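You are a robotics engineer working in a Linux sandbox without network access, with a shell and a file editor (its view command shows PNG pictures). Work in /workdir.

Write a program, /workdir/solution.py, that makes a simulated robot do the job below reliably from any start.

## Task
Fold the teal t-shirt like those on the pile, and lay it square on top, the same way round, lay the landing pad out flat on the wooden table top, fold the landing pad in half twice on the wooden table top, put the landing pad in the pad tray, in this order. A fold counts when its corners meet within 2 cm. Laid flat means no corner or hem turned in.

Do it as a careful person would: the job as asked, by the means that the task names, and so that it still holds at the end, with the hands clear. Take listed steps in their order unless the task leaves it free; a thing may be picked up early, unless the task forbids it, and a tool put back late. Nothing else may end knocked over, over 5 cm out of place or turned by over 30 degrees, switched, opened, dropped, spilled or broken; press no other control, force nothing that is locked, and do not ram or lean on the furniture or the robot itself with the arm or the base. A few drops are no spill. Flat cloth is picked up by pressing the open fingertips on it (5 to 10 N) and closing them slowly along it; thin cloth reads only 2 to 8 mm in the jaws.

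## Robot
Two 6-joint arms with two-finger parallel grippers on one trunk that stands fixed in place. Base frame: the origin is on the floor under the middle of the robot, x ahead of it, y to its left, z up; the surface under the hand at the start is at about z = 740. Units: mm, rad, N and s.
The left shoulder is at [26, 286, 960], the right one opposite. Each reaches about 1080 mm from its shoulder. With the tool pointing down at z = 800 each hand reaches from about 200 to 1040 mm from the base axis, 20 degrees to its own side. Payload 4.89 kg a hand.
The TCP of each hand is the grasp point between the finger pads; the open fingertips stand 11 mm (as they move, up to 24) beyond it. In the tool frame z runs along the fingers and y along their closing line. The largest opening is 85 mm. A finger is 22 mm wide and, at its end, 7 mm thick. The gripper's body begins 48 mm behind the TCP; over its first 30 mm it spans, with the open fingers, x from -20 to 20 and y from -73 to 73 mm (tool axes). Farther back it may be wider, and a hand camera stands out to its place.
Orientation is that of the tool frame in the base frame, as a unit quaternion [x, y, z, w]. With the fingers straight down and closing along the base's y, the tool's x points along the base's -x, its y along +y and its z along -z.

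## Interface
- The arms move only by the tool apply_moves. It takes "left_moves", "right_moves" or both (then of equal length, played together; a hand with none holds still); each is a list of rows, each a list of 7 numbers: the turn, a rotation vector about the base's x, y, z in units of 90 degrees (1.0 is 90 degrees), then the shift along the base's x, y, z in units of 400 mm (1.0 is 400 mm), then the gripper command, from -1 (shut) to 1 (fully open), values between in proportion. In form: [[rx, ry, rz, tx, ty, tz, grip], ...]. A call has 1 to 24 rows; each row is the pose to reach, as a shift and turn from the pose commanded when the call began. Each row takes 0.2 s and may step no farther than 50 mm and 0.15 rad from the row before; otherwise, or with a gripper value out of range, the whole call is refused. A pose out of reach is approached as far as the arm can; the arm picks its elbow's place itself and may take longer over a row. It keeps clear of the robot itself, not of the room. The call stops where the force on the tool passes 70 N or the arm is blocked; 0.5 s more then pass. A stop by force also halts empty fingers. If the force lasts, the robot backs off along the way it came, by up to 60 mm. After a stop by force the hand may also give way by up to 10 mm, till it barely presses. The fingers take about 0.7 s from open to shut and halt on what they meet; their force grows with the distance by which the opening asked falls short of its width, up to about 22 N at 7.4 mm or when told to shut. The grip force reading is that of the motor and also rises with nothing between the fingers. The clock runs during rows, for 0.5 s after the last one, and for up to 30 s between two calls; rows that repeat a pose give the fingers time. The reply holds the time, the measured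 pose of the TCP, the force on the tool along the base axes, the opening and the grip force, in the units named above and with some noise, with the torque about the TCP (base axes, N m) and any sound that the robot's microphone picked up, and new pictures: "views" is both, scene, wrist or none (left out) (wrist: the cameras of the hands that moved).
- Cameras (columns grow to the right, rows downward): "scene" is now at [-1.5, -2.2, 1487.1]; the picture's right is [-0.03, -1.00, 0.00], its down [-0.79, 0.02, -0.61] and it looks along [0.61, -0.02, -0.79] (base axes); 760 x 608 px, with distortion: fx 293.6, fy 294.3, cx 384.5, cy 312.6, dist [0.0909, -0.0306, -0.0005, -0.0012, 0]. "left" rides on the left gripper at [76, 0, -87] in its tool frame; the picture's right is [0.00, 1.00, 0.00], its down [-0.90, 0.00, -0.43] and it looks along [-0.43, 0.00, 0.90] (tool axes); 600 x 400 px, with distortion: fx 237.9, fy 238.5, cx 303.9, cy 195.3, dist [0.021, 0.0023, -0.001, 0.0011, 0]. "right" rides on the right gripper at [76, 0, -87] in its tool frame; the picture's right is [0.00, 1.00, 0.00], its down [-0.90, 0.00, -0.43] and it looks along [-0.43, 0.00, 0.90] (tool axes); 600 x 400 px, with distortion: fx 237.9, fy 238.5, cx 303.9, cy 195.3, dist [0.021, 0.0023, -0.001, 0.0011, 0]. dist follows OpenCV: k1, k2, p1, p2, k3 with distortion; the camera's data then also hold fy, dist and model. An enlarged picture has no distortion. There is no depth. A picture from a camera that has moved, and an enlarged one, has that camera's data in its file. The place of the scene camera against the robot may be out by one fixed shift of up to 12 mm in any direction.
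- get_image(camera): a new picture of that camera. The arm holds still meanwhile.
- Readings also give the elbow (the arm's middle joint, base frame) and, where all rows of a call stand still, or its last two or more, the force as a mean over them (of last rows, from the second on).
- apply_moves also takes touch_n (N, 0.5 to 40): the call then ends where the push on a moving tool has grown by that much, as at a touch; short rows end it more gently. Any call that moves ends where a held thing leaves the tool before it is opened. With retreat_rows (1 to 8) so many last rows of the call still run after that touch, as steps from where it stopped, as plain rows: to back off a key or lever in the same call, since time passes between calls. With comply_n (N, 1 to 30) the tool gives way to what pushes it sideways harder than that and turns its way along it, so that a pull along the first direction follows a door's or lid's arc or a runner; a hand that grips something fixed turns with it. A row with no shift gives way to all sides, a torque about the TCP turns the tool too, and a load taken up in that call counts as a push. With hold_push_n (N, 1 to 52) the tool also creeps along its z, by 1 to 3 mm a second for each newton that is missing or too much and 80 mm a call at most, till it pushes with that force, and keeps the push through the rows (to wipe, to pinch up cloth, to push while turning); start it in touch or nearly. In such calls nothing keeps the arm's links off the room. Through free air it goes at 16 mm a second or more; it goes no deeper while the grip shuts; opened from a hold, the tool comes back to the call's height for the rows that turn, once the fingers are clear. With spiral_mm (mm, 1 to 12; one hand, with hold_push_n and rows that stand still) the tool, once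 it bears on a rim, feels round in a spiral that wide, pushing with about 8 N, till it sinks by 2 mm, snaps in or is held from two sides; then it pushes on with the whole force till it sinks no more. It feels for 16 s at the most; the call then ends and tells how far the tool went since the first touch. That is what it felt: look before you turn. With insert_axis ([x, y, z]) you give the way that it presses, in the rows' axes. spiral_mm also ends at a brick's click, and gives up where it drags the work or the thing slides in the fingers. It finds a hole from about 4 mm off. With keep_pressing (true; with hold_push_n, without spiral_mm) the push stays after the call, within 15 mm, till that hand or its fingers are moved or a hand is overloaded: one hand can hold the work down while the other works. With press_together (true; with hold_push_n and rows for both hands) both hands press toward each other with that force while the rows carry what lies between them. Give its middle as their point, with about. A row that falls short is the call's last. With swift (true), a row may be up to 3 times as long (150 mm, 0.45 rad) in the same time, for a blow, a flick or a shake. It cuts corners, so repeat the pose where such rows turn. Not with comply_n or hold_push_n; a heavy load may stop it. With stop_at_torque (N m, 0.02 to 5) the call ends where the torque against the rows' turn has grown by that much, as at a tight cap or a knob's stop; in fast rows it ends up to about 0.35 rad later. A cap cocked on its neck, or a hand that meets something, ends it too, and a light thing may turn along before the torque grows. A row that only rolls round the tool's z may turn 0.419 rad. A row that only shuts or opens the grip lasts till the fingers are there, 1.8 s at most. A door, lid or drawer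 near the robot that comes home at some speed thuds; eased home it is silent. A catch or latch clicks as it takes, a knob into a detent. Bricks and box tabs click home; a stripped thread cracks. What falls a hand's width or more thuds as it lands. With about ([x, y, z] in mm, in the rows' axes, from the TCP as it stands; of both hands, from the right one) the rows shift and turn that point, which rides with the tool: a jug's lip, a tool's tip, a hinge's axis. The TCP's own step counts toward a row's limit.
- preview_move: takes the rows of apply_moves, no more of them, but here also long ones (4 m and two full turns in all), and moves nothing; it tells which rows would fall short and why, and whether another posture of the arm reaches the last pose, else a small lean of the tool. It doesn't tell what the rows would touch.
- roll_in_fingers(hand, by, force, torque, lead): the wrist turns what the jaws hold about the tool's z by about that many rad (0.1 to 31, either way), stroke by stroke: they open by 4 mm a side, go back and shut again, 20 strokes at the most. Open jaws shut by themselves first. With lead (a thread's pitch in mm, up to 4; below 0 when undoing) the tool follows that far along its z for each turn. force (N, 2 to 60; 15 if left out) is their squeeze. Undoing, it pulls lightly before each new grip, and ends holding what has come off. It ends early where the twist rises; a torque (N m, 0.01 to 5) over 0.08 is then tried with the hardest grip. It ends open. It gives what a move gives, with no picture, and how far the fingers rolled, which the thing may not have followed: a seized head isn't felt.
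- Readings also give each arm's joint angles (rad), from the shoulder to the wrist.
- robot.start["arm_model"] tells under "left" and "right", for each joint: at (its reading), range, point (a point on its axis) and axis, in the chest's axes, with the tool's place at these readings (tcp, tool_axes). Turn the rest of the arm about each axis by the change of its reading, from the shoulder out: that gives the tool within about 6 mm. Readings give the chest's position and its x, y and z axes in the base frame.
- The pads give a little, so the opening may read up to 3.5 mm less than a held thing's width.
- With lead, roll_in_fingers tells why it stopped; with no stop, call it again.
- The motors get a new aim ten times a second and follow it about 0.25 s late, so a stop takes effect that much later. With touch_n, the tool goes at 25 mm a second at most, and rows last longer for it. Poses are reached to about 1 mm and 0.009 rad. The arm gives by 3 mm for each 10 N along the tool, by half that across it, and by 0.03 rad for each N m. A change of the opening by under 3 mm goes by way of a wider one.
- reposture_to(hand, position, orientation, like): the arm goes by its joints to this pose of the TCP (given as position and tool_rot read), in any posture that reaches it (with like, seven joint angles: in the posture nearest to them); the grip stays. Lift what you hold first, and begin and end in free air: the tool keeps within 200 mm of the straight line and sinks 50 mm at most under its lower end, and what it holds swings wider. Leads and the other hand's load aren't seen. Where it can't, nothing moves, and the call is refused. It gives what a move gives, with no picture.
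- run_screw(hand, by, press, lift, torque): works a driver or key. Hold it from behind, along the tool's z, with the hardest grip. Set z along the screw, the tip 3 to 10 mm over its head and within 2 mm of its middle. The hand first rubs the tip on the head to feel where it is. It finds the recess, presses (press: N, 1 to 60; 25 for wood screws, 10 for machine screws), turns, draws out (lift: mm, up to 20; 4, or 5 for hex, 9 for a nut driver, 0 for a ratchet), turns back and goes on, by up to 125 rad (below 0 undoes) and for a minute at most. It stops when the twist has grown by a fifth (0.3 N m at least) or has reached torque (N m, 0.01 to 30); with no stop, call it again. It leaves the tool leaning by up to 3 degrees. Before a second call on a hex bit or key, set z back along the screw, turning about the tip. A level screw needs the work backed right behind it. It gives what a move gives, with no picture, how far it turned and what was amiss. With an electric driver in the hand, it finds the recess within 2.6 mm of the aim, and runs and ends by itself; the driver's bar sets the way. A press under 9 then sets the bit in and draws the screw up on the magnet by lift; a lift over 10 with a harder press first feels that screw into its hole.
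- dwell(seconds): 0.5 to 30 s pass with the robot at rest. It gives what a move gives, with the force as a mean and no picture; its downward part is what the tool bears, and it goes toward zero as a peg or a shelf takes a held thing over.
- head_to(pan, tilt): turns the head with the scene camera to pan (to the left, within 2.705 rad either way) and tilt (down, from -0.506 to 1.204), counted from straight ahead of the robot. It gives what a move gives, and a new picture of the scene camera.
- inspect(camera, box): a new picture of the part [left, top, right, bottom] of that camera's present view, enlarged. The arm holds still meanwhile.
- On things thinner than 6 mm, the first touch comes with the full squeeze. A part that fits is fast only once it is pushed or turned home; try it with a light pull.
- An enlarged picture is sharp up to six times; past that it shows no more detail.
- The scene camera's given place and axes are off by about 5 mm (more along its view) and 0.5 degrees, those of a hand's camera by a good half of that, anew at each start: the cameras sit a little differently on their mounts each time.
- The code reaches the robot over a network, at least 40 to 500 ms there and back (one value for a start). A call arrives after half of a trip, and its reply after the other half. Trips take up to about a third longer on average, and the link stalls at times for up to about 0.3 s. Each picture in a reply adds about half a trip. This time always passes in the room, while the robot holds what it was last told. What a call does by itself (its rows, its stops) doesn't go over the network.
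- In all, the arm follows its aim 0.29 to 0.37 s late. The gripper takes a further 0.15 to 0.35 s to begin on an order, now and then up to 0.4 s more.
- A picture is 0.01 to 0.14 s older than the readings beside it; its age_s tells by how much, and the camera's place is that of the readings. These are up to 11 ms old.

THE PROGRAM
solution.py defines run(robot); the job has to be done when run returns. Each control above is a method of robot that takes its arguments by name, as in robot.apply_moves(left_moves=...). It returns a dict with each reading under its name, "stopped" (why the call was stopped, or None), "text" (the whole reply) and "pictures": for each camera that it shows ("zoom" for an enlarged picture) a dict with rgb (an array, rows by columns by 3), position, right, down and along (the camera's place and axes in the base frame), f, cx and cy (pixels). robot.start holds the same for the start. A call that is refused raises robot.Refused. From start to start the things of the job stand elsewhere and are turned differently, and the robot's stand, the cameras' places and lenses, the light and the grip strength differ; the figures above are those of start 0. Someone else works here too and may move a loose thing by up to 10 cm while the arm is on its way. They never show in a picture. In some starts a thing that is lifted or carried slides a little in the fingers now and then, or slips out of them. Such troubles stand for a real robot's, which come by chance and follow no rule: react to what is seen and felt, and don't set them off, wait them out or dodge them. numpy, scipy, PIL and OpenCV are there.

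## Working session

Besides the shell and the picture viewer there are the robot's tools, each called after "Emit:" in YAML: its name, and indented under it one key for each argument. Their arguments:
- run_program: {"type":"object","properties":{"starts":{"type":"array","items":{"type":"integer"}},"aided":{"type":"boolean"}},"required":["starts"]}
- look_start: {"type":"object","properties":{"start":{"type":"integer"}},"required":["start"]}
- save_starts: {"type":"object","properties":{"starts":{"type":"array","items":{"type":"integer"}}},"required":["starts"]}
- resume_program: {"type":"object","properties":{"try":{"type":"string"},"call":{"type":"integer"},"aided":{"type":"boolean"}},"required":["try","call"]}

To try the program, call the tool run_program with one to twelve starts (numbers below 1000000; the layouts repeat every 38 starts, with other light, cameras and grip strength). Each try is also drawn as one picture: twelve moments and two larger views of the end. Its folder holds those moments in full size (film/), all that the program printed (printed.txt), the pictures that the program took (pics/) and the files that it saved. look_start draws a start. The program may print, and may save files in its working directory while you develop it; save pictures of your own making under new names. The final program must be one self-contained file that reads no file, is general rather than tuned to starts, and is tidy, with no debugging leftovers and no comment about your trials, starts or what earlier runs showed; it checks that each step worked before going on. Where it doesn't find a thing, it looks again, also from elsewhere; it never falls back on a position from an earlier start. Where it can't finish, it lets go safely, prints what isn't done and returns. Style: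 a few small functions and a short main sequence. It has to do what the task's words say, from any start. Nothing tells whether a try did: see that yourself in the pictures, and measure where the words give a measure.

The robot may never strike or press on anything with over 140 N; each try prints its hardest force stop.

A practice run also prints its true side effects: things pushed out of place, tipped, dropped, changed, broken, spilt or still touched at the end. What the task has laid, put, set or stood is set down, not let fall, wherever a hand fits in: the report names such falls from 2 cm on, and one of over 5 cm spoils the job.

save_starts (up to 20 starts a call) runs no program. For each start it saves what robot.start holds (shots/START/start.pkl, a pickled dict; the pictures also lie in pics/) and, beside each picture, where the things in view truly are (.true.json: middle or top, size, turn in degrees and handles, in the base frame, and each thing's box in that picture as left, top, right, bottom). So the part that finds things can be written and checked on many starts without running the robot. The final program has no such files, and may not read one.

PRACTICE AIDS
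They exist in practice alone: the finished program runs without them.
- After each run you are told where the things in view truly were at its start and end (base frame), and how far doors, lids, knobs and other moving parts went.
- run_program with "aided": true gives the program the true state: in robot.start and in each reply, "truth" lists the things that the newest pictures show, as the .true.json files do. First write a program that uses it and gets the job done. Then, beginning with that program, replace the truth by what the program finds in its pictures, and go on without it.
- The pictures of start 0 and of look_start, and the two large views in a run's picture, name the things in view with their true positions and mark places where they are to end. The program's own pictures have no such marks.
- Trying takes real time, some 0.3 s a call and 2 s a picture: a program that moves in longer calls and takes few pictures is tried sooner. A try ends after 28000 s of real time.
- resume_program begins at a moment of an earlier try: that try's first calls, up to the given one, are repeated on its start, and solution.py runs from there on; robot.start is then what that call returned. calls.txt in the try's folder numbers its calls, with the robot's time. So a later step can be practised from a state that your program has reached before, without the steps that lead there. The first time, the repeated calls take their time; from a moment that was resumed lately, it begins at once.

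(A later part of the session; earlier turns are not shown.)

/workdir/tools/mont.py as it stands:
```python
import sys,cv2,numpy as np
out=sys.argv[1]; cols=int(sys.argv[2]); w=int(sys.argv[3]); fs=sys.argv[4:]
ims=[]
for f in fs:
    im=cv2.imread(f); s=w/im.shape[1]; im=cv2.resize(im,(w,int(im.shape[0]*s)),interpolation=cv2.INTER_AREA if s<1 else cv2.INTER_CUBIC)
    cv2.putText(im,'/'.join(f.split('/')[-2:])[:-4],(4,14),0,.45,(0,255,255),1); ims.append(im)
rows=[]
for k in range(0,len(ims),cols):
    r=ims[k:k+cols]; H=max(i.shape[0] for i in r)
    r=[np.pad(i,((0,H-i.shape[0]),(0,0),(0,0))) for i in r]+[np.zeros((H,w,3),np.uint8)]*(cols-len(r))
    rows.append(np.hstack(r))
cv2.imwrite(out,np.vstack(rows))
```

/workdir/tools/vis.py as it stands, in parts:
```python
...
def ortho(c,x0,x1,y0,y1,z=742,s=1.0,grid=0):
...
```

Emit:
run_program:
  starts: [252,290,328,366,404,442,480,518,556,594,632,670]
  aided: true

```text
start 252: the program ran to its end; ended at 150 s after 59 calls; force stops 0; side effects: none; picture: runs/011_start252/film.png
truly, at the start (base frame, mm): teal t-shirt middle [556.0, -200.0, 742.0], its own corners (two of the hem, then the upper outer ends) [[325.0, -33.0, 742.0], [325.0, -366.0, 742.0], [671.0, -452.0, 743.0], [671.0, 52.0, 743.0]], the middle of its top edge [759.0, -200.0, 742.0], 100% lying open; landing pad middle [462.0, 224.0, 741.0], its own corners [[285.0, 436.0, 741.0], [257.0, 56.0, 730.0], [630.0, 20.0, 751.0], [661.0, 400.0, 741.0]], 100% lying open; wooden table top top [655.0, -200.0, 740.0], turned -90.0 degrees; pad tray top [886.0, 439.0, 744.0], turned -91.0 degrees; pad tray middle [886.0, 439.0, 757.0], turned -91.0 degrees; folded teal t-shirt middle [495.0, -605.0, 771.0], turned -89.0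 degrees; folded teal t-shirt middle [505.0, -601.0, 750.0], turned -91.0 degrees
truly, at the end (base frame, mm): teal t-shirt middle [829.0, -633.0, 771.0], its own corners (two of the hem, then the upper outer ends) [[757.0, -616.0, 741.0], [780.0, -650.0, 741.0], [840.0, -647.0, 741.0], [800.0, -610.0, 741.0]], the middle of its top edge [889.0, -691.0, 742.0], 18% lying open; landing pad middle [899.0, 435.0, 749.0], its own corners [[781.0, 362.0, 745.0], [793.0, 400.0, 751.0], [792.0, 373.0, 751.0], [795.0, 370.0, 747.0]], 27% lying open; wooden table top top [655.0, -200.0, 740.0], turned -90.0 degrees; pad tray top [886.0, 439.0, 744.0], turned -91.0 degrees; folded teal t-shirt middle [495.0, -605.0, 771.0], turned -89.0 degrees; folded teal t-shirt middle [505.0, -601.0, 750.0], turned -91.0 degrees

start 290: the program ran to its end; ended at 169 s after 71 calls; force stops 0; side effects: none; picture: runs/011_start290/film.png
truly, at the start (base frame, mm): teal t-shirt middle [556.0, -200.0, 742.0], its own corners (two of the hem, then the upper outer ends) [[325.0, -33.0, 742.0], [325.0, -366.0, 742.0], [671.0, -452.0, 743.0], [671.0, 52.0, 743.0]], the middle of its top edge [759.0, -200.0, 742.0], 100% lying open; landing pad middle [462.0, 224.0, 741.0], its own corners [[285.0, 436.0, 741.0], [257.0, 56.0, 730.0], [630.0, 20.0, 751.0], [661.0, 400.0, 741.0]], 100% lying open; wooden table top top [655.0, -200.0, 740.0], turned -90.0 degrees; pad tray top [886.0, 439.0, 744.0], turned -91.0 degrees; pad tray middle [886.0, 439.0, 757.0], turned -91.0 degrees
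truly, at the end (base frame, mm): teal t-shirt middle [815.0, -627.0, 777.0], its own corners (two of the hem, then the upper outer ends) [[761.0, -601.0, 741.0], [760.0, -631.0, 741.0], [839.0, -669.0, 741.0], [812.0, -625.0, 741.0]], the middle of its top edge [914.0, -607.0, 746.0], 17% lying open; landing pad middle [650.0, -74.0, 761.0], its own corners [[639.0, -63.0, 743.0], [665.0, -164.0, 751.0], [694.0, -203.0, 750.0], [611.0, -97.0, 741.0]], 21% lying open; wooden table top top [655.0, -200.0, 740.0], turned -90.0 degrees; pad tray top [886.0, 439.0, 744.0], turned -91.0 degrees; folded teal t-shirt middle [495.0, -605.0, 771.0], turned -89.0 degrees; folded teal t-shirt middle [505.0, -601.0, 750.0], turned -91.0 degrees

start 328: the program ran to its end; ended at 164 s after 66 calls; force stops 0; side effects: none; picture: runs/011_start328/film.png
truly, at the start (base frame, mm): teal t-shirt middle [556.0, -200.0, 742.0], its own corners (two of the hem, then the upper outer ends) [[325.0, -33.0, 742.0], [325.0, -366.0, 742.0], [671.0, -452.0, 743.0], [671.0, 52.0, 743.0]], the middle of its top edge [759.0, -200.0, 742.0], 100% lying open; landing pad middle [462.0, 224.0, 741.0], its own corners [[285.0, 436.0, 741.0], [257.0, 56.0, 730.0], [630.0, 20.0, 751.0], [661.0, 400.0, 741.0]], 100% lying open; wooden table top top [655.0, -200.0, 740.0], turned -90.0 degrees; pad tray top [886.0, 439.0, 744.0], turned -91.0 degrees; folded teal t-shirt middle [495.0, -605.0, 771.0], turned -89.0 degrees; folded teal t-shirt middle [505.0, -601.0, 750.0], turned -91.0 degrees
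truly, at the end (base frame, mm): teal t-shirt middle [814.0, -624.0, 776.0], its own corners (two of the hem, then the upper outer ends) [[761.0, -612.0, 741.0], [767.0, -637.0, 742.0], [833.0, -683.0, 741.0], [817.0, -610.0, 741.0]], the middle of its top edge [900.0, -628.0, 743.0], 17% lying open; landing pad middle [931.0, 410.0, 756.0], its own corners [[886.0, 311.0, 784.0], [905.0, 310.0, 785.0], [936.0, 310.0, 779.0], [914.0, 311.0, 783.0]], 26% lying open; wooden table top top [655.0, -200.0, 740.0], turned -90.0 degrees; pad tray top [886.0, 439.0, 744.0], turned -91.0 degrees; folded teal t-shirt middle [495.0, -605.0, 771.0], turned -89.0 degrees; folded teal t-shirt middle [505.0, -601.0, 750.0], turned -91.0 degrees

start 366: the program crashed; ended at 92 s after 37 calls; force stops 0; side effects: landing pad is still touched; picture: runs/011_start366/film.png
truly, at the start (base frame, mm): teal t-shirt middle [556.0, -200.0, 742.0], its own corners (two of the hem, then the upper outer ends) [[325.0, -33.0, 742.0], [325.0, -366.0, 742.0], [671.0, -452.0, 743.0], [671.0, 52.0, 743.0]], the middle of its top edge [759.0, -200.0, 742.0], 100% lying open; landing pad middle [462.0, 224.0, 741.0], its own corners [[285.0, 436.0, 741.0], [257.0, 56.0, 730.0], [630.0, 20.0, 751.0], [661.0, 400.0, 741.0]], 100% lying open; wooden table top top [655.0, -200.0, 740.0], turned -90.0 degrees; pad tray top [886.0, 439.0, 744.0], turned -91.0 degrees; pad tray middle [886.0, 439.0, 757.0], turned -91.0 degrees
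truly, at the end (base frame, mm): teal t-shirt middle [830.0, -659.0, 764.0], its own corners (two of the hem, then the upper outer ends) [[746.0, -630.0, 742.0], [777.0, -638.0, 742.0], [843.0, -684.0, 741.0], [817.0, -611.0, 741.0]], the middle of its top edge [903.0, -641.0, 741.0], 24% lying open; landing pad middle [628.0, -212.0, 749.0], its own corners [[487.0, -120.0, 741.0], [587.0, -340.0, 741.0], [852.0, -93.0, 743.0], [576.0, -302.0, 744.0]], 35% lying open; wooden table top top [655.0, -200.0, 740.0], turned -90.0 degrees; pad tray top [886.0, 439.0, 744.0], turned -91.0 degrees; folded teal t-shirt middle [505.0, -601.0, 750.0], turned -91.0 degrees; folded teal t-shirt middle [495.0, -605.0, 771.0], turned -89.0 degrees
Traceback (most recent call last):
  File "solution.py", line 284, in run
    a.play([now, now] + [{h: moved(p, np.r_[f * by[h], 0]) for h, p in now.items()} for f in (.25, .5, .75, 1)], hold_push_n=3)
    ~~~~~~^^^^^^^^^^^^^^^^^^^^^^^^^^^^^^^^^^^^^^^^^^^^^^^^^^^^^^^^^^^^^^^^^^^^^^^^^^^^^^^^^^^^^^^^^^^^^^^^^^^^^^^^^^^^^^^^^^^^^
  File "solution.py", line 120, in play
    self.state = self.robot.apply_moves(**moves, **options)
                 ~~~~~~~~~~~~~~~~~~~~~~^^^^^^^^^^^^^^^^^^^^
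  File "solution.py", line 168, in call
    r = getattr(s.r, name)(**kw)
Refused: row 3 steps farther than a row can; nothing moved

start 404: the program ran to its end; ended at 175 s after 67 calls; force stops 0; side effects: none; picture: runs/011_start404/film.png
truly, at the start (base frame, mm): teal t-shirt middle [556.0, -200.0, 742.0], its own corners (two of the hem, then the upper outer ends) [[325.0, -33.0, 742.0], [325.0, -366.0, 742.0], [671.0, -452.0, 743.0], [671.0, 52.0, 743.0]], the middle of its top edge [759.0, -200.0, 742.0], 100% lying open; landing pad middle [462.0, 224.0, 741.0], its own corners [[285.0, 436.0, 741.0], [257.0, 56.0, 730.0], [630.0, 20.0, 751.0], [661.0, 400.0, 741.0]], 100% lying open; wooden table top top [655.0, -200.0, 740.0], turned -90.0 degrees; pad tray top [886.0, 439.0, 744.0], turned -91.0 degrees
truly, at the end (base frame, mm): teal t-shirt middle [815.0, -641.0, 770.0], its own corners (two of the hem, then the upper outer ends) [[773.0, -576.0, 742.0], [775.0, -657.0, 741.0], [840.0, -671.0, 741.0], [835.0, -585.0, 741.0]], the middle of its top edge [899.0, -620.0, 742.0], 20% lying open; landing pad middle [936.0, 375.0, 760.0], its own corners [[997.0, 210.0, 748.0], [976.0, 557.0, 773.0], [973.0, 566.0, 778.0], [975.0, 250.0, 742.0]], 36% lying open; wooden table top top [655.0, -200.0, 740.0], turned -90.0 degrees; pad tray top [886.0, 439.0, 744.0], turned -91.0 degrees; folded teal t-shirt middle [495.0, -605.0, 771.0], turned -89.0 degrees; folded teal t-shirt middle [505.0, -601.0, 750.0], turned -91.0 degrees

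start 442: the program ran to its end; ended at 175 s after 66 calls; force stops 0; side effects: none; picture: runs/011_start442/film.png
truly, at the start (base frame, mm): teal t-shirt middle [556.0, -200.0, 742.0], its own corners (two of the hem, then the upper outer ends) [[325.0, -33.0, 742.0], [325.0, -366.0, 742.0], [671.0, -452.0, 743.0], [671.0, 52.0, 743.0]], the middle of its top edge [759.0, -200.0, 742.0], 100% lying open; landing pad middle [462.0, 224.0, 741.0], its own corners [[285.0, 436.0, 741.0], [257.0, 56.0, 730.0], [630.0, 20.0, 751.0], [661.0, 400.0, 741.0]], 100% lying open; wooden table top top [655.0, -200.0, 740.0], turned -90.0 degrees; pad tray top [886.0, 439.0, 744.0], turned -91.0 degrees; pad tray middle [886.0, 439.0, 757.0], turned -91.0 degrees
truly, at the end (base frame, mm): teal t-shirt middle [814.0, -634.0, 772.0], its own corners (two of the hem, then the upper outer ends) [[803.0, -588.0, 742.0], [758.0, -630.0, 742.0], [842.0, -680.0, 741.0], [823.0, -625.0, 741.0]], the middle of its top edge [900.0, -629.0, 753.0], 19% lying open; landing pad middle [943.0, 441.0, 764.0], its own corners [[1035.0, 529.0, 689.0], [996.0, 542.0, 745.0], [932.0, 449.0, 771.0], [925.0, 332.0, 745.0]], 22% lying open; wooden table top top [655.0, -200.0, 740.0], turned -90.0 degrees; folded teal t-shirt middle [495.0, -605.0, 771.0], turned -89.0 degrees; folded teal t-shirt middle [505.0, -601.0, 750.0], turned -91.0 degrees

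start 480: the program crashed; ended at 100 s after 40 calls; force stops 0; side effects: none; picture: runs/011_start480/film.png
truly, at the start (base frame, mm): teal t-shirt middle [556.0, -200.0, 742.0], its own corners (two of the hem, then the upper outer ends) [[325.0, -33.0, 742.0], [325.0, -366.0, 742.0], [671.0, -452.0, 743.0], [671.0, 53.0, 743.0]], the middle of its top edge [759.0, -200.0, 742.0], 100% lying open; landing pad middle [462.0, 224.0, 741.0], its own corners [[285.0, 437.0, 741.0], [257.0, 56.0, 730.0], [630.0, 20.0, 751.0], [661.0, 400.0, 741.0]], 100% lying open; wooden table top top [655.0, -200.0, 740.0], turned -90.0 degrees; pad tray top [886.0, 439.0, 744.0], turned -91.0 degrees; pad tray middle [886.0, 439.0, 757.0], turned -91.0 degrees; folded teal t-shirt middle [495.0, -604.0, 771.0], turned -89.0 degrees; folded teal t-shirt middle [505.0, -600.0, 750.0], turned -91.0 degrees
truly, at the end (base frame, mm): teal t-shirt middle [817.0, -628.0, 772.0], its own corners (two of the hem, then the upper outer ends) [[816.0, -620.0, 741.0], [731.0, -619.0, 741.0], [833.0, -664.0, 749.0], [823.0, -639.0, 741.0]], the middle of its top edge [911.0, -649.0, 742.0], 19% lying open; landing pad middle [603.0, -275.0, 757.0], its own corners [[648.0, -186.0, 782.0], [538.0, -203.0, 741.0], [528.0, -416.0, 749.0], [595.0, -314.0, 741.0]], 28% lying open; wooden table top top [655.0, -200.0, 740.0], turned -90.0 degrees; pad tray top [886.0, 439.0, 744.0], turned -91.0 degrees; folded teal t-shirt middle [505.0, -600.0, 750.0], turned -91.0 degrees; folded teal t-shirt middle [495.0, -604.0, 771.0], turned -89.0 degrees
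Traceback (most recent call last):
  File "solution.py", line 284, in run
    a.play([now, now] + [{h: moved(p, np.r_[f * by[h], 0]) for h, p in now.items()} for f in (.25, .5, .75, 1)], hold_push_n=3)
    ~~~~~~^^^^^^^^^^^^^^^^^^^^^^^^^^^^^^^^^^^^^^^^^^^^^^^^^^^^^^^^^^^^^^^^^^^^^^^^^^^^^^^^^^^^^^^^^^^^^^^^^^^^^^^^^^^^^^^^^^^^^
  File "solution.py", line 120, in play
    self.state = self.robot.apply_moves(**moves, **options)
                 ~~~~~~~~~~~~~~~~~~~~~~^^^^^^^^^^^^^^^^^^^^
  File "solution.py", line 168, in call
    r = getattr(s.r, name)(**kw)
Refused: row 3 steps farther than a row can; nothing moved

start 518: the program ran to its end; ended at 161 s after 62 calls; force stops 0; side effects: none; picture: runs/011_start518/film.png
truly, at the start (base frame, mm): teal t-shirt middle [556.0, -200.0, 742.0], its own corners (two of the hem, then the upper outer ends) [[325.0, -33.0, 742.0], [325.0, -366.0, 742.0], [671.0, -452.0, 743.0], [671.0, 52.0, 743.0]], the middle of its top edge [759.0, -200.0, 742.0], 100% lying open; landing pad middle [462.0, 224.0, 741.0], its own corners [[285.0, 436.0, 741.0], [257.0, 56.0, 730.0], [630.0, 20.0, 751.0], [661.0, 400.0, 741.0]], 100% lying open; wooden table top top [655.0, -200.0, 740.0], turned -90.0 degrees; pad tray top [886.0, 439.0, 744.0], turned -91.0 degrees; pad tray middle [886.0, 439.0, 757.0], turned -91.0 degrees
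truly, at the end (base frame, mm): teal t-shirt middle [815.0, -625.0, 776.0], its own corners (two of the hem, then the upper outer ends) [[764.0, -581.0, 742.0], [752.0, -641.0, 742.0], [828.0, -685.0, 741.0], [820.0, -609.0, 741.0]], the middle of its top edge [911.0, -643.0, 742.0], 18% lying open; landing pad middle [881.0, 415.0, 758.0], its own corners [[793.0, 316.0, 746.0], [816.0, 400.0, 751.0], [783.0, 374.0, 754.0], [784.0, 311.0, 781.0]], 25% lying open; wooden table top top [655.0, -200.0, 740.0], turned -90.0 degrees; pad tray top [886.0, 439.0, 744.0], turned -91.0 degrees; folded teal t-shirt middle [495.0, -605.0, 771.0], turned -89.0 degrees; folded teal t-shirt middle [505.0, -601.0, 750.0], turned -91.0 degrees

start 556: the program ran to its end; ended at 198 s after 74 calls; force stops 0; side effects: none; picture: runs/011_start556/film.png
truly, at the start (base frame, mm): teal t-shirt middle [556.0, -200.0, 742.0], its own corners (two of the hem, then the upper outer ends) [[325.0, -33.0, 742.0], [325.0, -366.0, 742.0], [671.0, -452.0, 743.0], [671.0, 52.0, 743.0]], the middle of its top edge [759.0, -200.0, 742.0], 100% lying open; landing pad middle [462.0, 224.0, 741.0], its own corners [[285.0, 436.0, 741.0], [257.0, 56.0, 730.0], [630.0, 20.0, 751.0], [661.0, 400.0, 741.0]], 100% lying open; wooden table top top [655.0, -200.0, 740.0], turned -90.0 degrees; pad tray top [886.0, 439.0, 744.0], turned -91.0 degrees; pad tray middle [886.0, 439.0, 757.0], turned -91.0 degrees
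truly, at the end (base frame, mm): teal t-shirt middle [814.0, -631.0, 773.0], its own corners (two of the hem, then the upper outer ends) [[782.0, -603.0, 742.0], [757.0, -649.0, 741.0], [848.0, -671.0, 741.0], [812.0, -615.0, 741.0]], the middle of its top edge [910.0, -607.0, 743.0], 18% lying open; landing pad middle [878.0, 444.0, 751.0], its own corners [[814.0, 335.0, 745.0], [827.0, 348.0, 756.0], [822.0, 323.0, 749.0], [831.0, 337.0, 747.0]], 27% lying open; wooden table top top [655.0, -200.0, 740.0], turned -90.0 degrees; pad tray top [886.0, 439.0, 744.0], turned -91.0 degrees; folded teal t-shirt middle [495.0, -605.0, 771.0], turned -89.0 degrees; folded teal t-shirt middle [505.0, -601.0, 750.0], turned -91.0 degrees

start 594: the program ran to its end; ended at 248 s after 95 calls; force stops 0; side effects: none; picture: runs/011_start594/film.png
truly, at the start (base frame, mm): teal t-shirt middle [556.0, -200.0, 742.0], its own corners (two of the hem, then the upper outer ends) [[325.0, -33.0, 742.0], [325.0, -366.0, 742.0], [671.0, -452.0, 743.0], [671.0, 52.0, 743.0]], the middle of its top edge [759.0, -200.0, 742.0], 100% lying open; landing pad middle [462.0, 224.0, 741.0], its own corners [[285.0, 436.0, 741.0], [257.0, 56.0, 730.0], [630.0, 20.0, 751.0], [661.0, 400.0, 741.0]], 100% lying open; wooden table top top [655.0, -200.0, 740.0], turned -90.0 degrees; pad tray top [886.0, 439.0, 744.0], turned -91.0 degrees; pad tray middle [886.0, 439.0, 757.0], turned -91.0 degrees
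truly, at the end (base frame, mm): teal t-shirt middle [817.0, -624.0, 776.0], its own corners (two of the hem, then the upper outer ends) [[772.0, -598.0, 742.0], [766.0, -630.0, 742.0], [848.0, -668.0, 741.0], [826.0, -629.0, 741.0]], the middle of its top edge [895.0, -633.0, 755.0], 16% lying open; landing pad middle [872.0, 432.0, 759.0], its own corners [[836.0, 357.0, 745.0], [806.0, 365.0, 768.0], [896.0, 304.0, 789.0], [759.0, 349.0, 757.0]], 24% lying open; wooden table top top [655.0, -200.0, 740.0], turned -90.0 degrees; pad tray top [886.0, 439.0, 744.0], turned -91.0 degrees; folded teal t-shirt middle [495.0, -605.0, 771.0], turned -89.0 degrees; folded teal t-shirt middle [505.0, -601.0, 750.0], turned -91.0 degrees

start 632: the program ran to its end; ended at 192 s after 72 calls; force stops 0; side effects: none; picture: runs/011_start632/film.png
truly, at the start (base frame, mm): teal t-shirt middle [556.0, -200.0, 742.0], its own corners (two of the hem, then the upper outer ends) [[325.0, -33.0, 742.0], [325.0, -366.0, 742.0], [671.0, -452.0, 743.0], [671.0, 53.0, 743.0]], the middle of its top edge [759.0, -200.0, 742.0], 100% lying open; landing pad middle [462.0, 224.0, 741.0], its own corners [[285.0, 437.0, 741.0], [257.0, 56.0, 730.0], [630.0, 20.0, 751.0], [661.0, 400.0, 741.0]], 100% lying open; wooden table top top [655.0, -200.0, 740.0], turned -90.0 degrees; pad tray top [886.0, 439.0, 744.0], turned -91.0 degrees; folded teal t-shirt middle [495.0, -604.0, 771.0], turned -89.0 degrees; folded teal t-shirt middle [505.0, -600.0, 750.0], turned -91.0 degrees
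truly, at the end (base frame, mm): teal t-shirt middle [813.0, -631.0, 774.0], its own corners (two of the hem, then the upper outer ends) [[774.0, -600.0, 741.0], [766.0, -646.0, 741.0], [830.0, -663.0, 741.0], [829.0, -598.0, 741.0]], the middle of its top edge [914.0, -636.0, 743.0], 17% lying open; landing pad middle [658.0, -35.0, 757.0], its own corners [[693.0, -85.0, 741.0], [632.0, -6.0, 787.0], [647.0, -132.0, 748.0], [582.0, -144.0, 741.0]], 23% lying open; wooden table top top [655.0, -200.0, 740.0], turned -90.0 degrees; pad tray top [886.0, 439.0, 744.0], turned -91.0 degrees; folded teal t-shirt middle [495.0, -604.0, 771.0], turned -89.0 degrees; folded teal t-shirt middle [505.0, -600.0, 750.0], turned -91.0 degrees

start 670: the program ran to its end; ended at 157 s after 66 calls; force stops 0; side effects: none; picture: runs/011_start670/film.png
truly, at the start (base frame, mm): teal t-shirt middle [556.0, -200.0, 742.0], its own corners (two of the hem, then the upper outer ends) [[325.0, -33.0, 742.0], [325.0, -366.0, 742.0], [671.0, -452.0, 743.0], [671.0, 52.0, 743.0]], the middle of its top edge [759.0, -200.0, 742.0], 100% lying open; landing pad middle [462.0, 224.0, 741.0], its own corners [[285.0, 436.0, 741.0], [257.0, 56.0, 730.0], [630.0, 20.0, 751.0], [661.0, 400.0, 741.0]], 100% lying open; wooden table top top [655.0, -200.0, 740.0], turned -90.0 degrees; pad tray top [886.0, 439.0, 744.0], turned -91.0 degrees; pad tray middle [886.0, 439.0, 757.0], turned -91.0 degrees
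truly, at the end (base frame, mm): teal t-shirt middle [817.0, -628.0, 773.0], its own corners (two of the hem, then the upper outer ends) [[799.0, -574.0, 742.0], [771.0, -638.0, 742.0], [854.0, -685.0, 741.0], [826.0, -587.0, 741.0]], the middle of its top edge [892.0, -587.0, 742.0], 18% lying open; landing pad middle [879.0, 446.0, 749.0], its own corners [[786.0, 332.0, 745.0], [792.0, 390.0, 750.0], [806.0, 375.0, 760.0], [787.0, 335.0, 749.0]], 29% lying open; wooden table top top [655.0, -200.0, 740.0], turned -90.0 degrees; pad tray top [886.0, 439.0, 744.0], turned -91.0 degrees; folded teal t-shirt middle [495.0, -605.0, 771.0], turned -89.0 degrees; folded teal t-shirt middle [505.0, -601.0, 750.0], turned -91.0 degrees
```

```bash
cd /workdir; for d in runs/011_*; do echo -n "${d#*start}: "; grep -hE "^(FOLD|SLID|DRAG|END|LIFT)|!" $d/log.txt | sed 's/\.0//g;s/; the commanded.*//;s/stopped in row//;s/the held thing left the tool/LEFT/' | cut -c1-110 | tr -s ' ' | tr '\n' '|'; echo; done; python3 tools/mont.py my/m0.png 6 320 runs/011_*/01*.png runs/011_*/*fold1.png
```

```text
252: FOLD1 0 [ 2.8 193] [-4.89 8.55]|SLID 0 [ 1.99 19.62] [-5.7 9.14]| ! call 40 3 (left hand): LEFT|FOLD2 0 [[2, -15], [-24, -3], [-3, -7]]|DRAG 0 [[-15, -4, -9], [-2, 21, 32], [-4, 2, 5]]|END 0 [[-14, -8, -2], [-2, 30, 4], [-3, 3, 4]]|
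290: FOLD1 1 [35.93 345] [35.28 2.65]|SLID 0 [25.8 29.32] [344 18]|FOLD2 0 [[-9, 43], [86, 1], [135, -1]]|DRAG 1 [[28, 34, 2], [54, -67, 10], [83, -106, 9]]|END 1 [[28, 34, 2], [54, -67, 10], [83, -106, 9]]|
328: LIFT [64. 49. 1. 1.]|FOLD1 2 [ 2.97 -1.1 ] [ 9.23 13.11]|SLID 2 [-3.29 -8.9 ] [-72 123]|LIFT [13. 60. 44. 1.]|FOLD2 2 [[-13, -18], [-12, 5], [-4, 15]]|DRAG 2 [[-24, -2, -3], [2, 9, 5], [21, 6, -1]]|END 2 [[-28, 0, 1], [-9, -1, 2], [22, -1, -4]]|
366:  ! call 11 4 (left hand): LEFT| ! call 19 left hand out of reach, approached as far as the arm can: row 19 (row 19: the arm would meet the | ! call 19 right hand out of reach, approached as far as the arm can: row 19 (row 19: the arm would meet the| ! call 20 left hand out of reach, approached as far as the arm can: row 1 (row 1: the arm would meet the ot| ! call 20 right hand out of reach, approached as far as the arm can: row 1 (row 1: the arm would meet the o| ! call 20 1 (left hand): the arm was blocked (arm near the other arm)| ! call 22 left hand out of reach, approached as far as the arm can: row 1 (row 1: the arm would meet the ot| ! call 22 right hand out of reach, approached as far as the arm can: row 1 (row 1: the arm would meet the o| ! call 22 1 (left hand): the arm was blocked (arm near the other arm)| ! call 23 left hand out of reach, approached as far as the arm can: row 1 (row 1: the arm would meet the ot| ! call 23 right hand out of reach, approached as far as the arm can: row 1 (row 1: the arm would meet the o| ! call 23 1 (left hand): the arm was blocked (arm near the other arm)| ! call 25 left hand out of reach, approached as far as the arm can: row 1 (row 1: the arm would meet the ot| ! call 25 right hand out of reach, approached as far as the arm can: row 1 (row 1: the arm would meet the o| !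 call 25 1 (left hand): the arm was blocked (arm near the other arm)| ! call 26 left hand out of reach, approached as far as the arm can: row 1 (row 1: the arm would meet the ot| ! call 26 right hand out of reach, approached as far as the arm can: row 1 (row 1: the arm would meet the o| ! call 26 1 (left hand): the arm was blocked (arm near the other arm)|FOLD1 0 [-57.8 196.51] [-299.27 -196.51]|
404: FOLD1 1 [-39.64 82.7 ] [-42.22 28.68]|SLID 0 [-52.13 42.2 ] [-43.2 25.67]| ! call 46 3 (left hand): LEFT|FOLD2 0 [[-89, -66], [-20, -52], [6, -28]]|DRAG 3 [[21, -45, 9], [41, 276, 117], [48, 286, 105]]|END 3 [[22, -40, 6], [1, 307, 31], [-2, 316, 36]]|
442: LIFT [69. 52. 1. 1.]|FOLD1 2 [12.33 -2.22] [27.38 16.48]|SLID 2 [-36.27 -13.17] [ 4.5 -8.76]|LIFT [ 7. 56. 2. 1.]|FOLD2 2 [[-64, -258], [-25, -114], [-105, -56]]|DRAG 3 [[112, 113, -43], [69, 104, 87], [7, 20, 71]]|END 3 [[110, 197, -56], [71, 210, 0], [7, 117, 26]]|
480:  ! call 18 3 (left hand): LEFT|FOLD1 0 [-78.35 113.79] [-172.45 125.42]| ! call 38 left hand out of reach, approached as far as the arm can: row 20 (row 20: the arm would meet the | ! call 38 right hand out of reach, approached as far as the arm can: row 20 (row 20: the arm would meet the| ! call 38 20 (left hand): the arm was blocked (arm near the other arm)| ! call 39 left hand out of reach, approached as far as the arm can: row 3 (row 3: the arm would meet the ot| ! call 39 right hand out of reach, approached as far as the arm can: row 3 (row 3: the arm would meet the o|
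518: FOLD1 1 [-344 21.39] [33.94 7.82]|SLID 2 [-31.15 26.74] [34.21 01]|LIFT [ 3. 59. 66. 1.]| ! call 42 left hand out of reach, approached as far as the arm can: row 11 (row 11: joint 6 at its end (1 i| ! call 44 left hand out of reach, approached as far as the arm can: row 4 (row 4: joint 6 at its end (1 is |FOLD2 2 [[-24, -3], [-87, 20], [-76, -7]]|DRAG 1 [[10, 19, 0], [50, 84, 36], [15, 66, 15]]|END 1 [[9, 5, -35], [32, 89, -30], [-1, 63, -27]]|
556: LIFT [66. 54. 1. 1.]|FOLD1 2 [ -1.6 -13.8] [23.2 12.59]|SLID 1 [-6.6 -3.8] [18.2 12.6]|FOLD2 1 [[-3, -10], [-10, -14], [9, -32]]|DRAG 0 [[-15, -1, -1], [-7, 12, 7], [-14, -14, 0]]|END 0 [[-17, -2, -2], [-4, 11, 9], [-9, -14, 2]]|
594:  ! call 12 3 (left hand): LEFT| ! call 20 left hand out of reach, approached as far as the arm can: row 20 (row 20: the arm would meet the | ! call 20 right hand out of reach, approached as far as the arm can: row 20 (row 20: the arm would meet the| ! call 20 20 (left hand): the arm was blocked (arm near the other arm)| ! call 21 left hand out of reach, approached as far as the arm can: row 4 (row 4: the arm would meet the ot| ! call 21 right hand out of reach, approached as far as the arm can: row 4 (row 4: the arm would meet the o| ! call 23 left hand out of reach, approached as far as the arm can: row 1 (row 1: the arm would meet the ot| ! call 23 right hand out of reach, approached as far as the arm can: row 1 (row 1: the arm would meet the o| ! call 23 1 (left hand): the arm was blocked (arm near the other arm)| ! call 24 left hand out of reach, approached as far as the arm can: row 1 (row 1: the arm would meet the ot| ! call 24 right hand out of reach, approached as far as the arm can: row 1 (row 1: the arm would meet the o| ! call 24 1 (left hand): the arm was blocked (arm near the other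 arm)| ! call 26 right hand out of reach, approached as far as the arm can: row 1 (row 1: the arm would meet the o| ! call 27 right hand out of reach, approached as far as the arm can: row 1 (row 1: the arm would meet the o| ! call 30 11 (left hand): LEFT|FOLD1 0 [-6.74 366] [-17.44 -11. ]|SLID 1 [ 3.27 43.92] [ -9.49 -11.95]|FOLD2 1 [[-24, 66], [2, 71], [8, 152]]|DRAG 1 [[82, -3, -4], [67, -15, 31], [123, -76, -1]]|END 1 [[77, 8, -12], [47, 16, 11], [137, -45, 32]]|
632: FOLD1 1 [ 48 25.23] [21.5 13.33]|SLID 2 [ 1.39 23.56] [22.27 12.69]|LIFT [ 3. 84. 50. 1.]|FOLD2 2 [[14, 125], [-85, 119], [27, 60]]| ! call 60 3 (left hand): LEFT| ! call 63 3 (left hand): LEFT|DRAG 2 [[111, 59, 0], [50, 138, 46], [65, 12, 7]]|END 2 [[111, 59, 0], [50, 138, 46], [65, 12, 7]]|
670: LIFT [68. 54. 1. 2.]|FOLD1 2 [32.78 -1.25] [11.24 24.47]|SLID 2 [ 6.79 -4.35] [-2.18 8.32]|LIFT [22. 52. 53. 1.]|FOLD2 2 [[-28, 7], [-29, 14], [-37, 32]]|DRAG 0 [[1, -3, -1], [7, 43, 35], [21, 26, 24]]|END 0 [[-1, -3, -4], [5, 55, 1], [19, 40, 11]]|
```

View /workdir/my/m0.png

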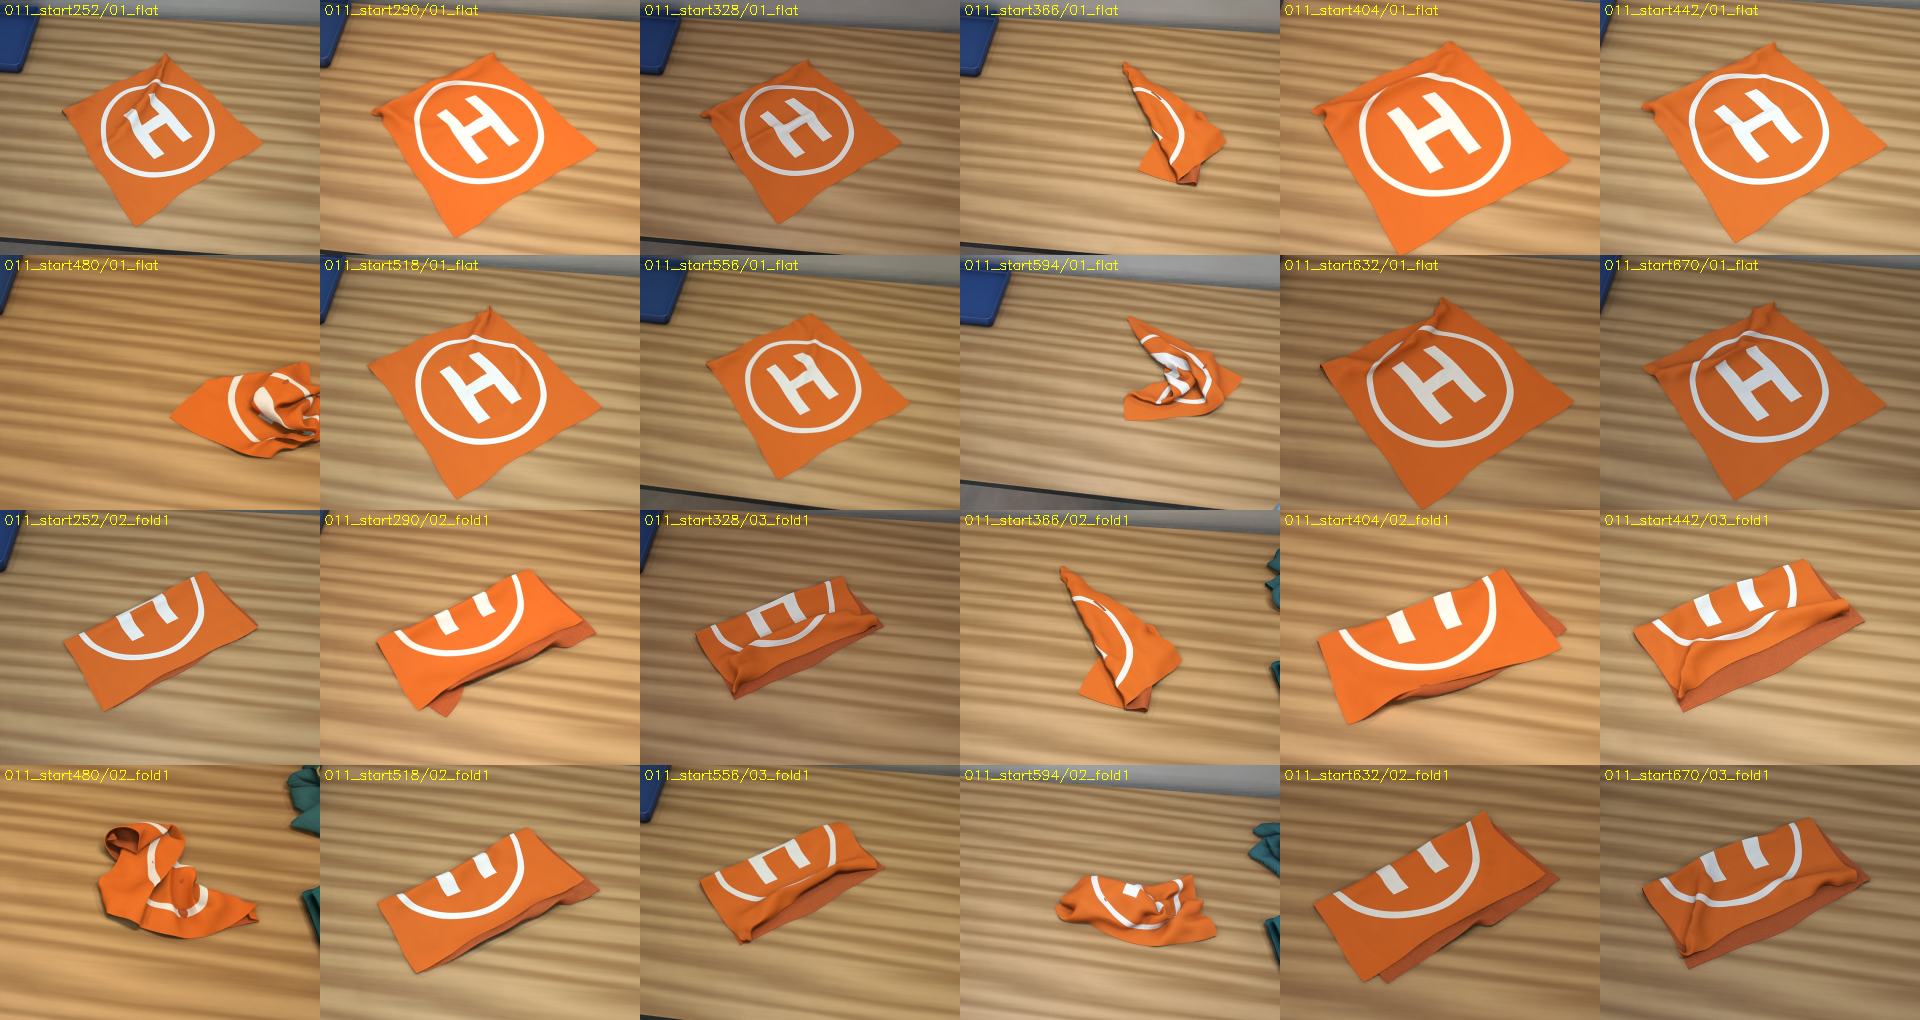

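```bash
cd /workdir && python3 tools/mont.py my/m0.png 4 440 $(for k in 252 556 328 670; do ls runs/011_start$k/0*.png | tail -4; done); grep -hE "hold|hang" runs/011_start{252,366,480,594}/log.txt | cut -c1-120 | grep -E "#(9|10|11|12|13|14|15|16|17) "
```

```text
   hold #11 t=31 w=130 l [643 385 764] F[ 0 -2  6] o2.2 g44 r [617  35 764] F[0 0 5] o1.6 g44
hang #12 t=36 w=145 l [ 330  -82 1157] F[ 1  1 -1] o2.2 g44 r [ 550 -349 1155] F[-1  1 -1] o1.6 g44
   hold #10 t=33 w=118 l [648 387 764] F[-1  1  5] o1.8 g2 r [616  35 764] F[-1  1  5] o5.2 g4
hang #11 t=34 w=122 l [626 388 822] F[ 1  1 -3] o0.4 g0 r [598  37 819] F[ 2  0 -3] o2.0 g22
   hold #11 t=32 w=125 l [644 386 764] F[-1 -1  6] o0.0 g20 r [616  34 764] F[-1  0  5] o3.2 g4
   hold #14 t=38 w=138 l [646 386 764] F[-1  0 14] o0.0 g21 r [616  34 764] F[ 1 -1  4] o3.1 g4
   hold #17 t=45 w=154 l [645 386 764] F[-2  0  8] o0.0 g21 r [616  34 764] F[1 0 4] o3.4 g4
   hold #11 t=34 w=138 l [644 386 764] F[0 0 6] o1.2 g6 r [617  36 764] F[1 0 4] o2.6 g6
hang #12 t=36 w=143 l [631 389 796] F[0 0 1] o0.0 g0 r [604  38 797] F[0 0 0] o2.0 g4
```

View /workdir/my/m0.png

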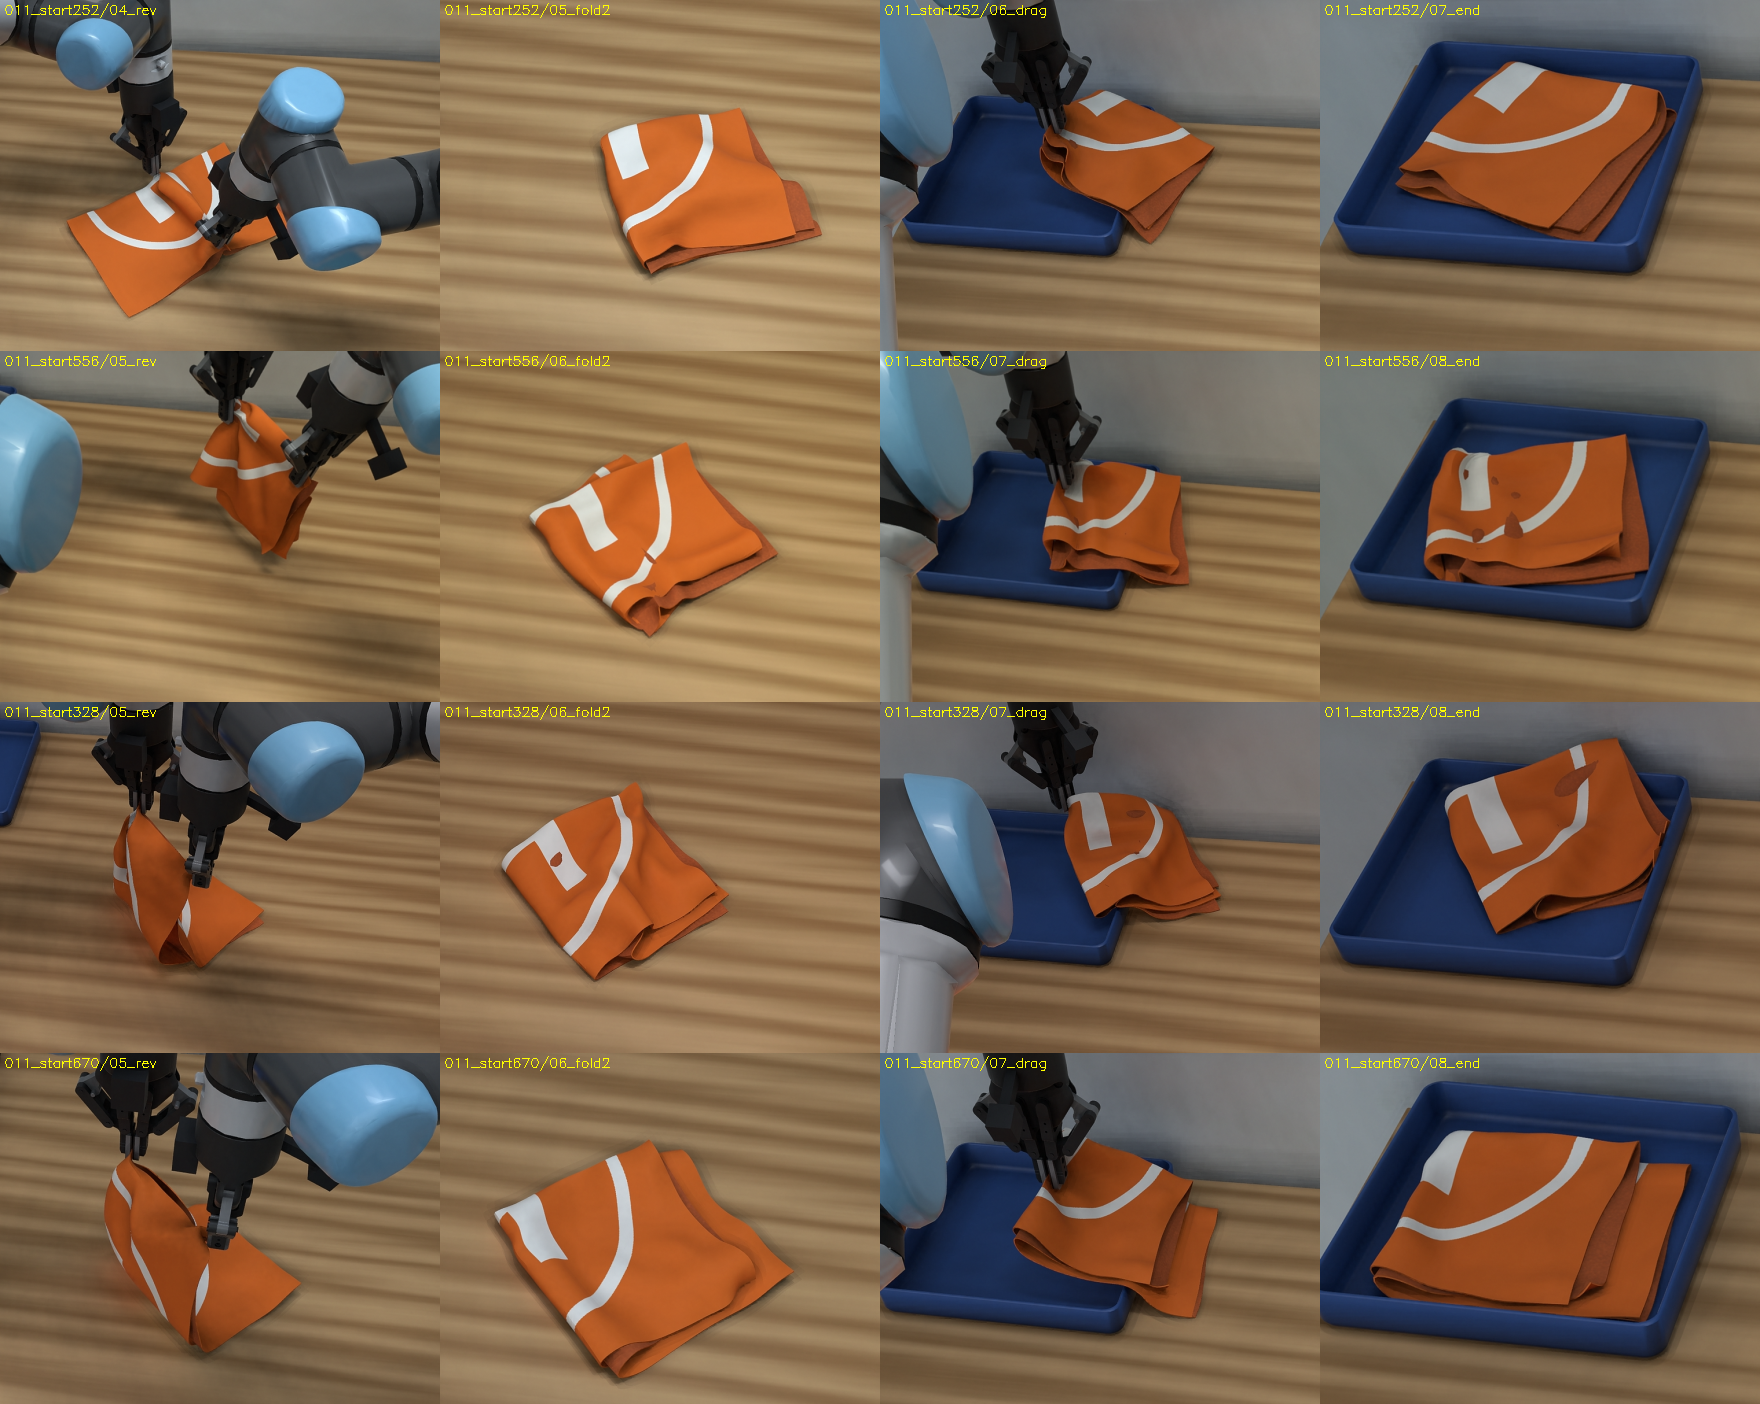

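```bash
cd /workdir
for k in 24 62 100 138 176; do grep -B30 "pic 01" runs/008_start$k/log.txt | grep "TRUE land" | tail -2 | cut -c14-; done; grep -B3 "pic 02" runs/010_start{266,380,418}/log.txt | grep TRUE | cut -c40-; grep -B6 slid runs/011_start{252,328,442,518,556,632,670}/log.txt | grep hold | cut -c10-; python3 - <<'E'
import sys,pickle,cv2,numpy as np
sys.path.insert(0,'tools'); from vis import *
a=ortho(pickle.load(open('runs/010_start570/02_fold1.pkl','rb')),400,640,-80,360,746,.5,20)
b=ortho(pickle.load(open('runs/010_start380/02_fold1.pkl','rb')),400,640,-80,360,746,.5,20)
cv2.imwrite('my/a.png',np.hstack([a,b]))
E
```

```text
 [[[466,466,766],[701,166,760],[712,162,763],[493,474,764]],None,949,0.11]
 [[[474,466,741],[690,152,741],[706,154,741],[495,469,741]],None,823,0.43]
 [[[476,471,765],[706,166,761],[716,161,765],[492,470,763]],None,950,0.1]
 [[[467,466,741],[691,157,741],[711,160,741],[479,456,741]],None,823,0.43]
 [[[469,468,766],[708,171,761],[719,167,764],[492,474,764]],None,950,0.11]
 [[[471,467,741],[696,160,741],[706,155,742],[486,466,742]],None,823,0.43]
 [[[466,453,741],[688,153,741],[712,156,741],[478,452,741]],None,824,0.43]
 [[[465,456,741],[685,154,741],[707,156,741],[476,451,741]],None,760,0.53]
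 [[[465,465,741],[689,157,741],[697,150,742],[481,463,742]],None,823,0.41]
 [[[466,471,741],[682,155,741],[688,148,742],[482,469,742]],None,759,0.54]
 [[[448,328,741],[460,-55,741],[501,-54,744],[500,322,744]],None,762,0.46]
 [[[448,328,741],[460,-55,741],[495,-55,749],[497,322,745]],None,762,0.46]
 [[[450,328,741],[460,-54,741],[500,-55,745],[497,322,744]],None,762,0.47]
 [[[450,328,741],[460,-54,741],[497,-55,750],[497,322,744]],None,762,0.47]
 [[[408,313,741],[427,-68,742],[462,-62,762],[429,289,747]],None,773,0.46]
 [[[408,313,741],[424,-67,741],[387,-51,767],[382,292,762]],None,767,0.53]
start252/log.txt-   hold #31 t=85 w=241 l [452  29 766] F[-1  1  2] o0.2 g32 r [ 650 -227  767] F[-1 -1  3] o0.0 g36
start328/log.txt-   hold #34 t=87 w=227 l [464  50 767] F[1 0 3] o0.0 g24 r [ 649 -218  766] F[-1  2  5] o0.2 g24
start442/log.txt-   hold #34 t=91 w=249 l [463  49 768] F[2 0 4] o0.0 g28 r [ 650 -218  766] F[0 2 3] o0.1 g24
start518/log.txt-   hold #31 t=88 w=226 l [499  38 767] F[-1 -1  2] o0.0 g22 r [ 646 -254  766] F[0 1 4] o0.0 g22
start556/log.txt-   hold #34 t=96 w=240 l [477  50 767] F[ 1 -1  3] o0.4 g27 r [ 684 -202  767] F[0 3 4] o0.1 g27
start632/log.txt-   hold #34 t=98 w=245 l [467   2 766] F[-1  1  4] o0.1 g26 r [ 656 -262  766] F[1 2 3] o0.1 g26
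start670/log.txt-   hold #34 t=86 w=231 l [455  46 767] F[0 0 2] o0.0 g28 r [ 646 -222  767] F[0 1 2] o0.0 g26
```

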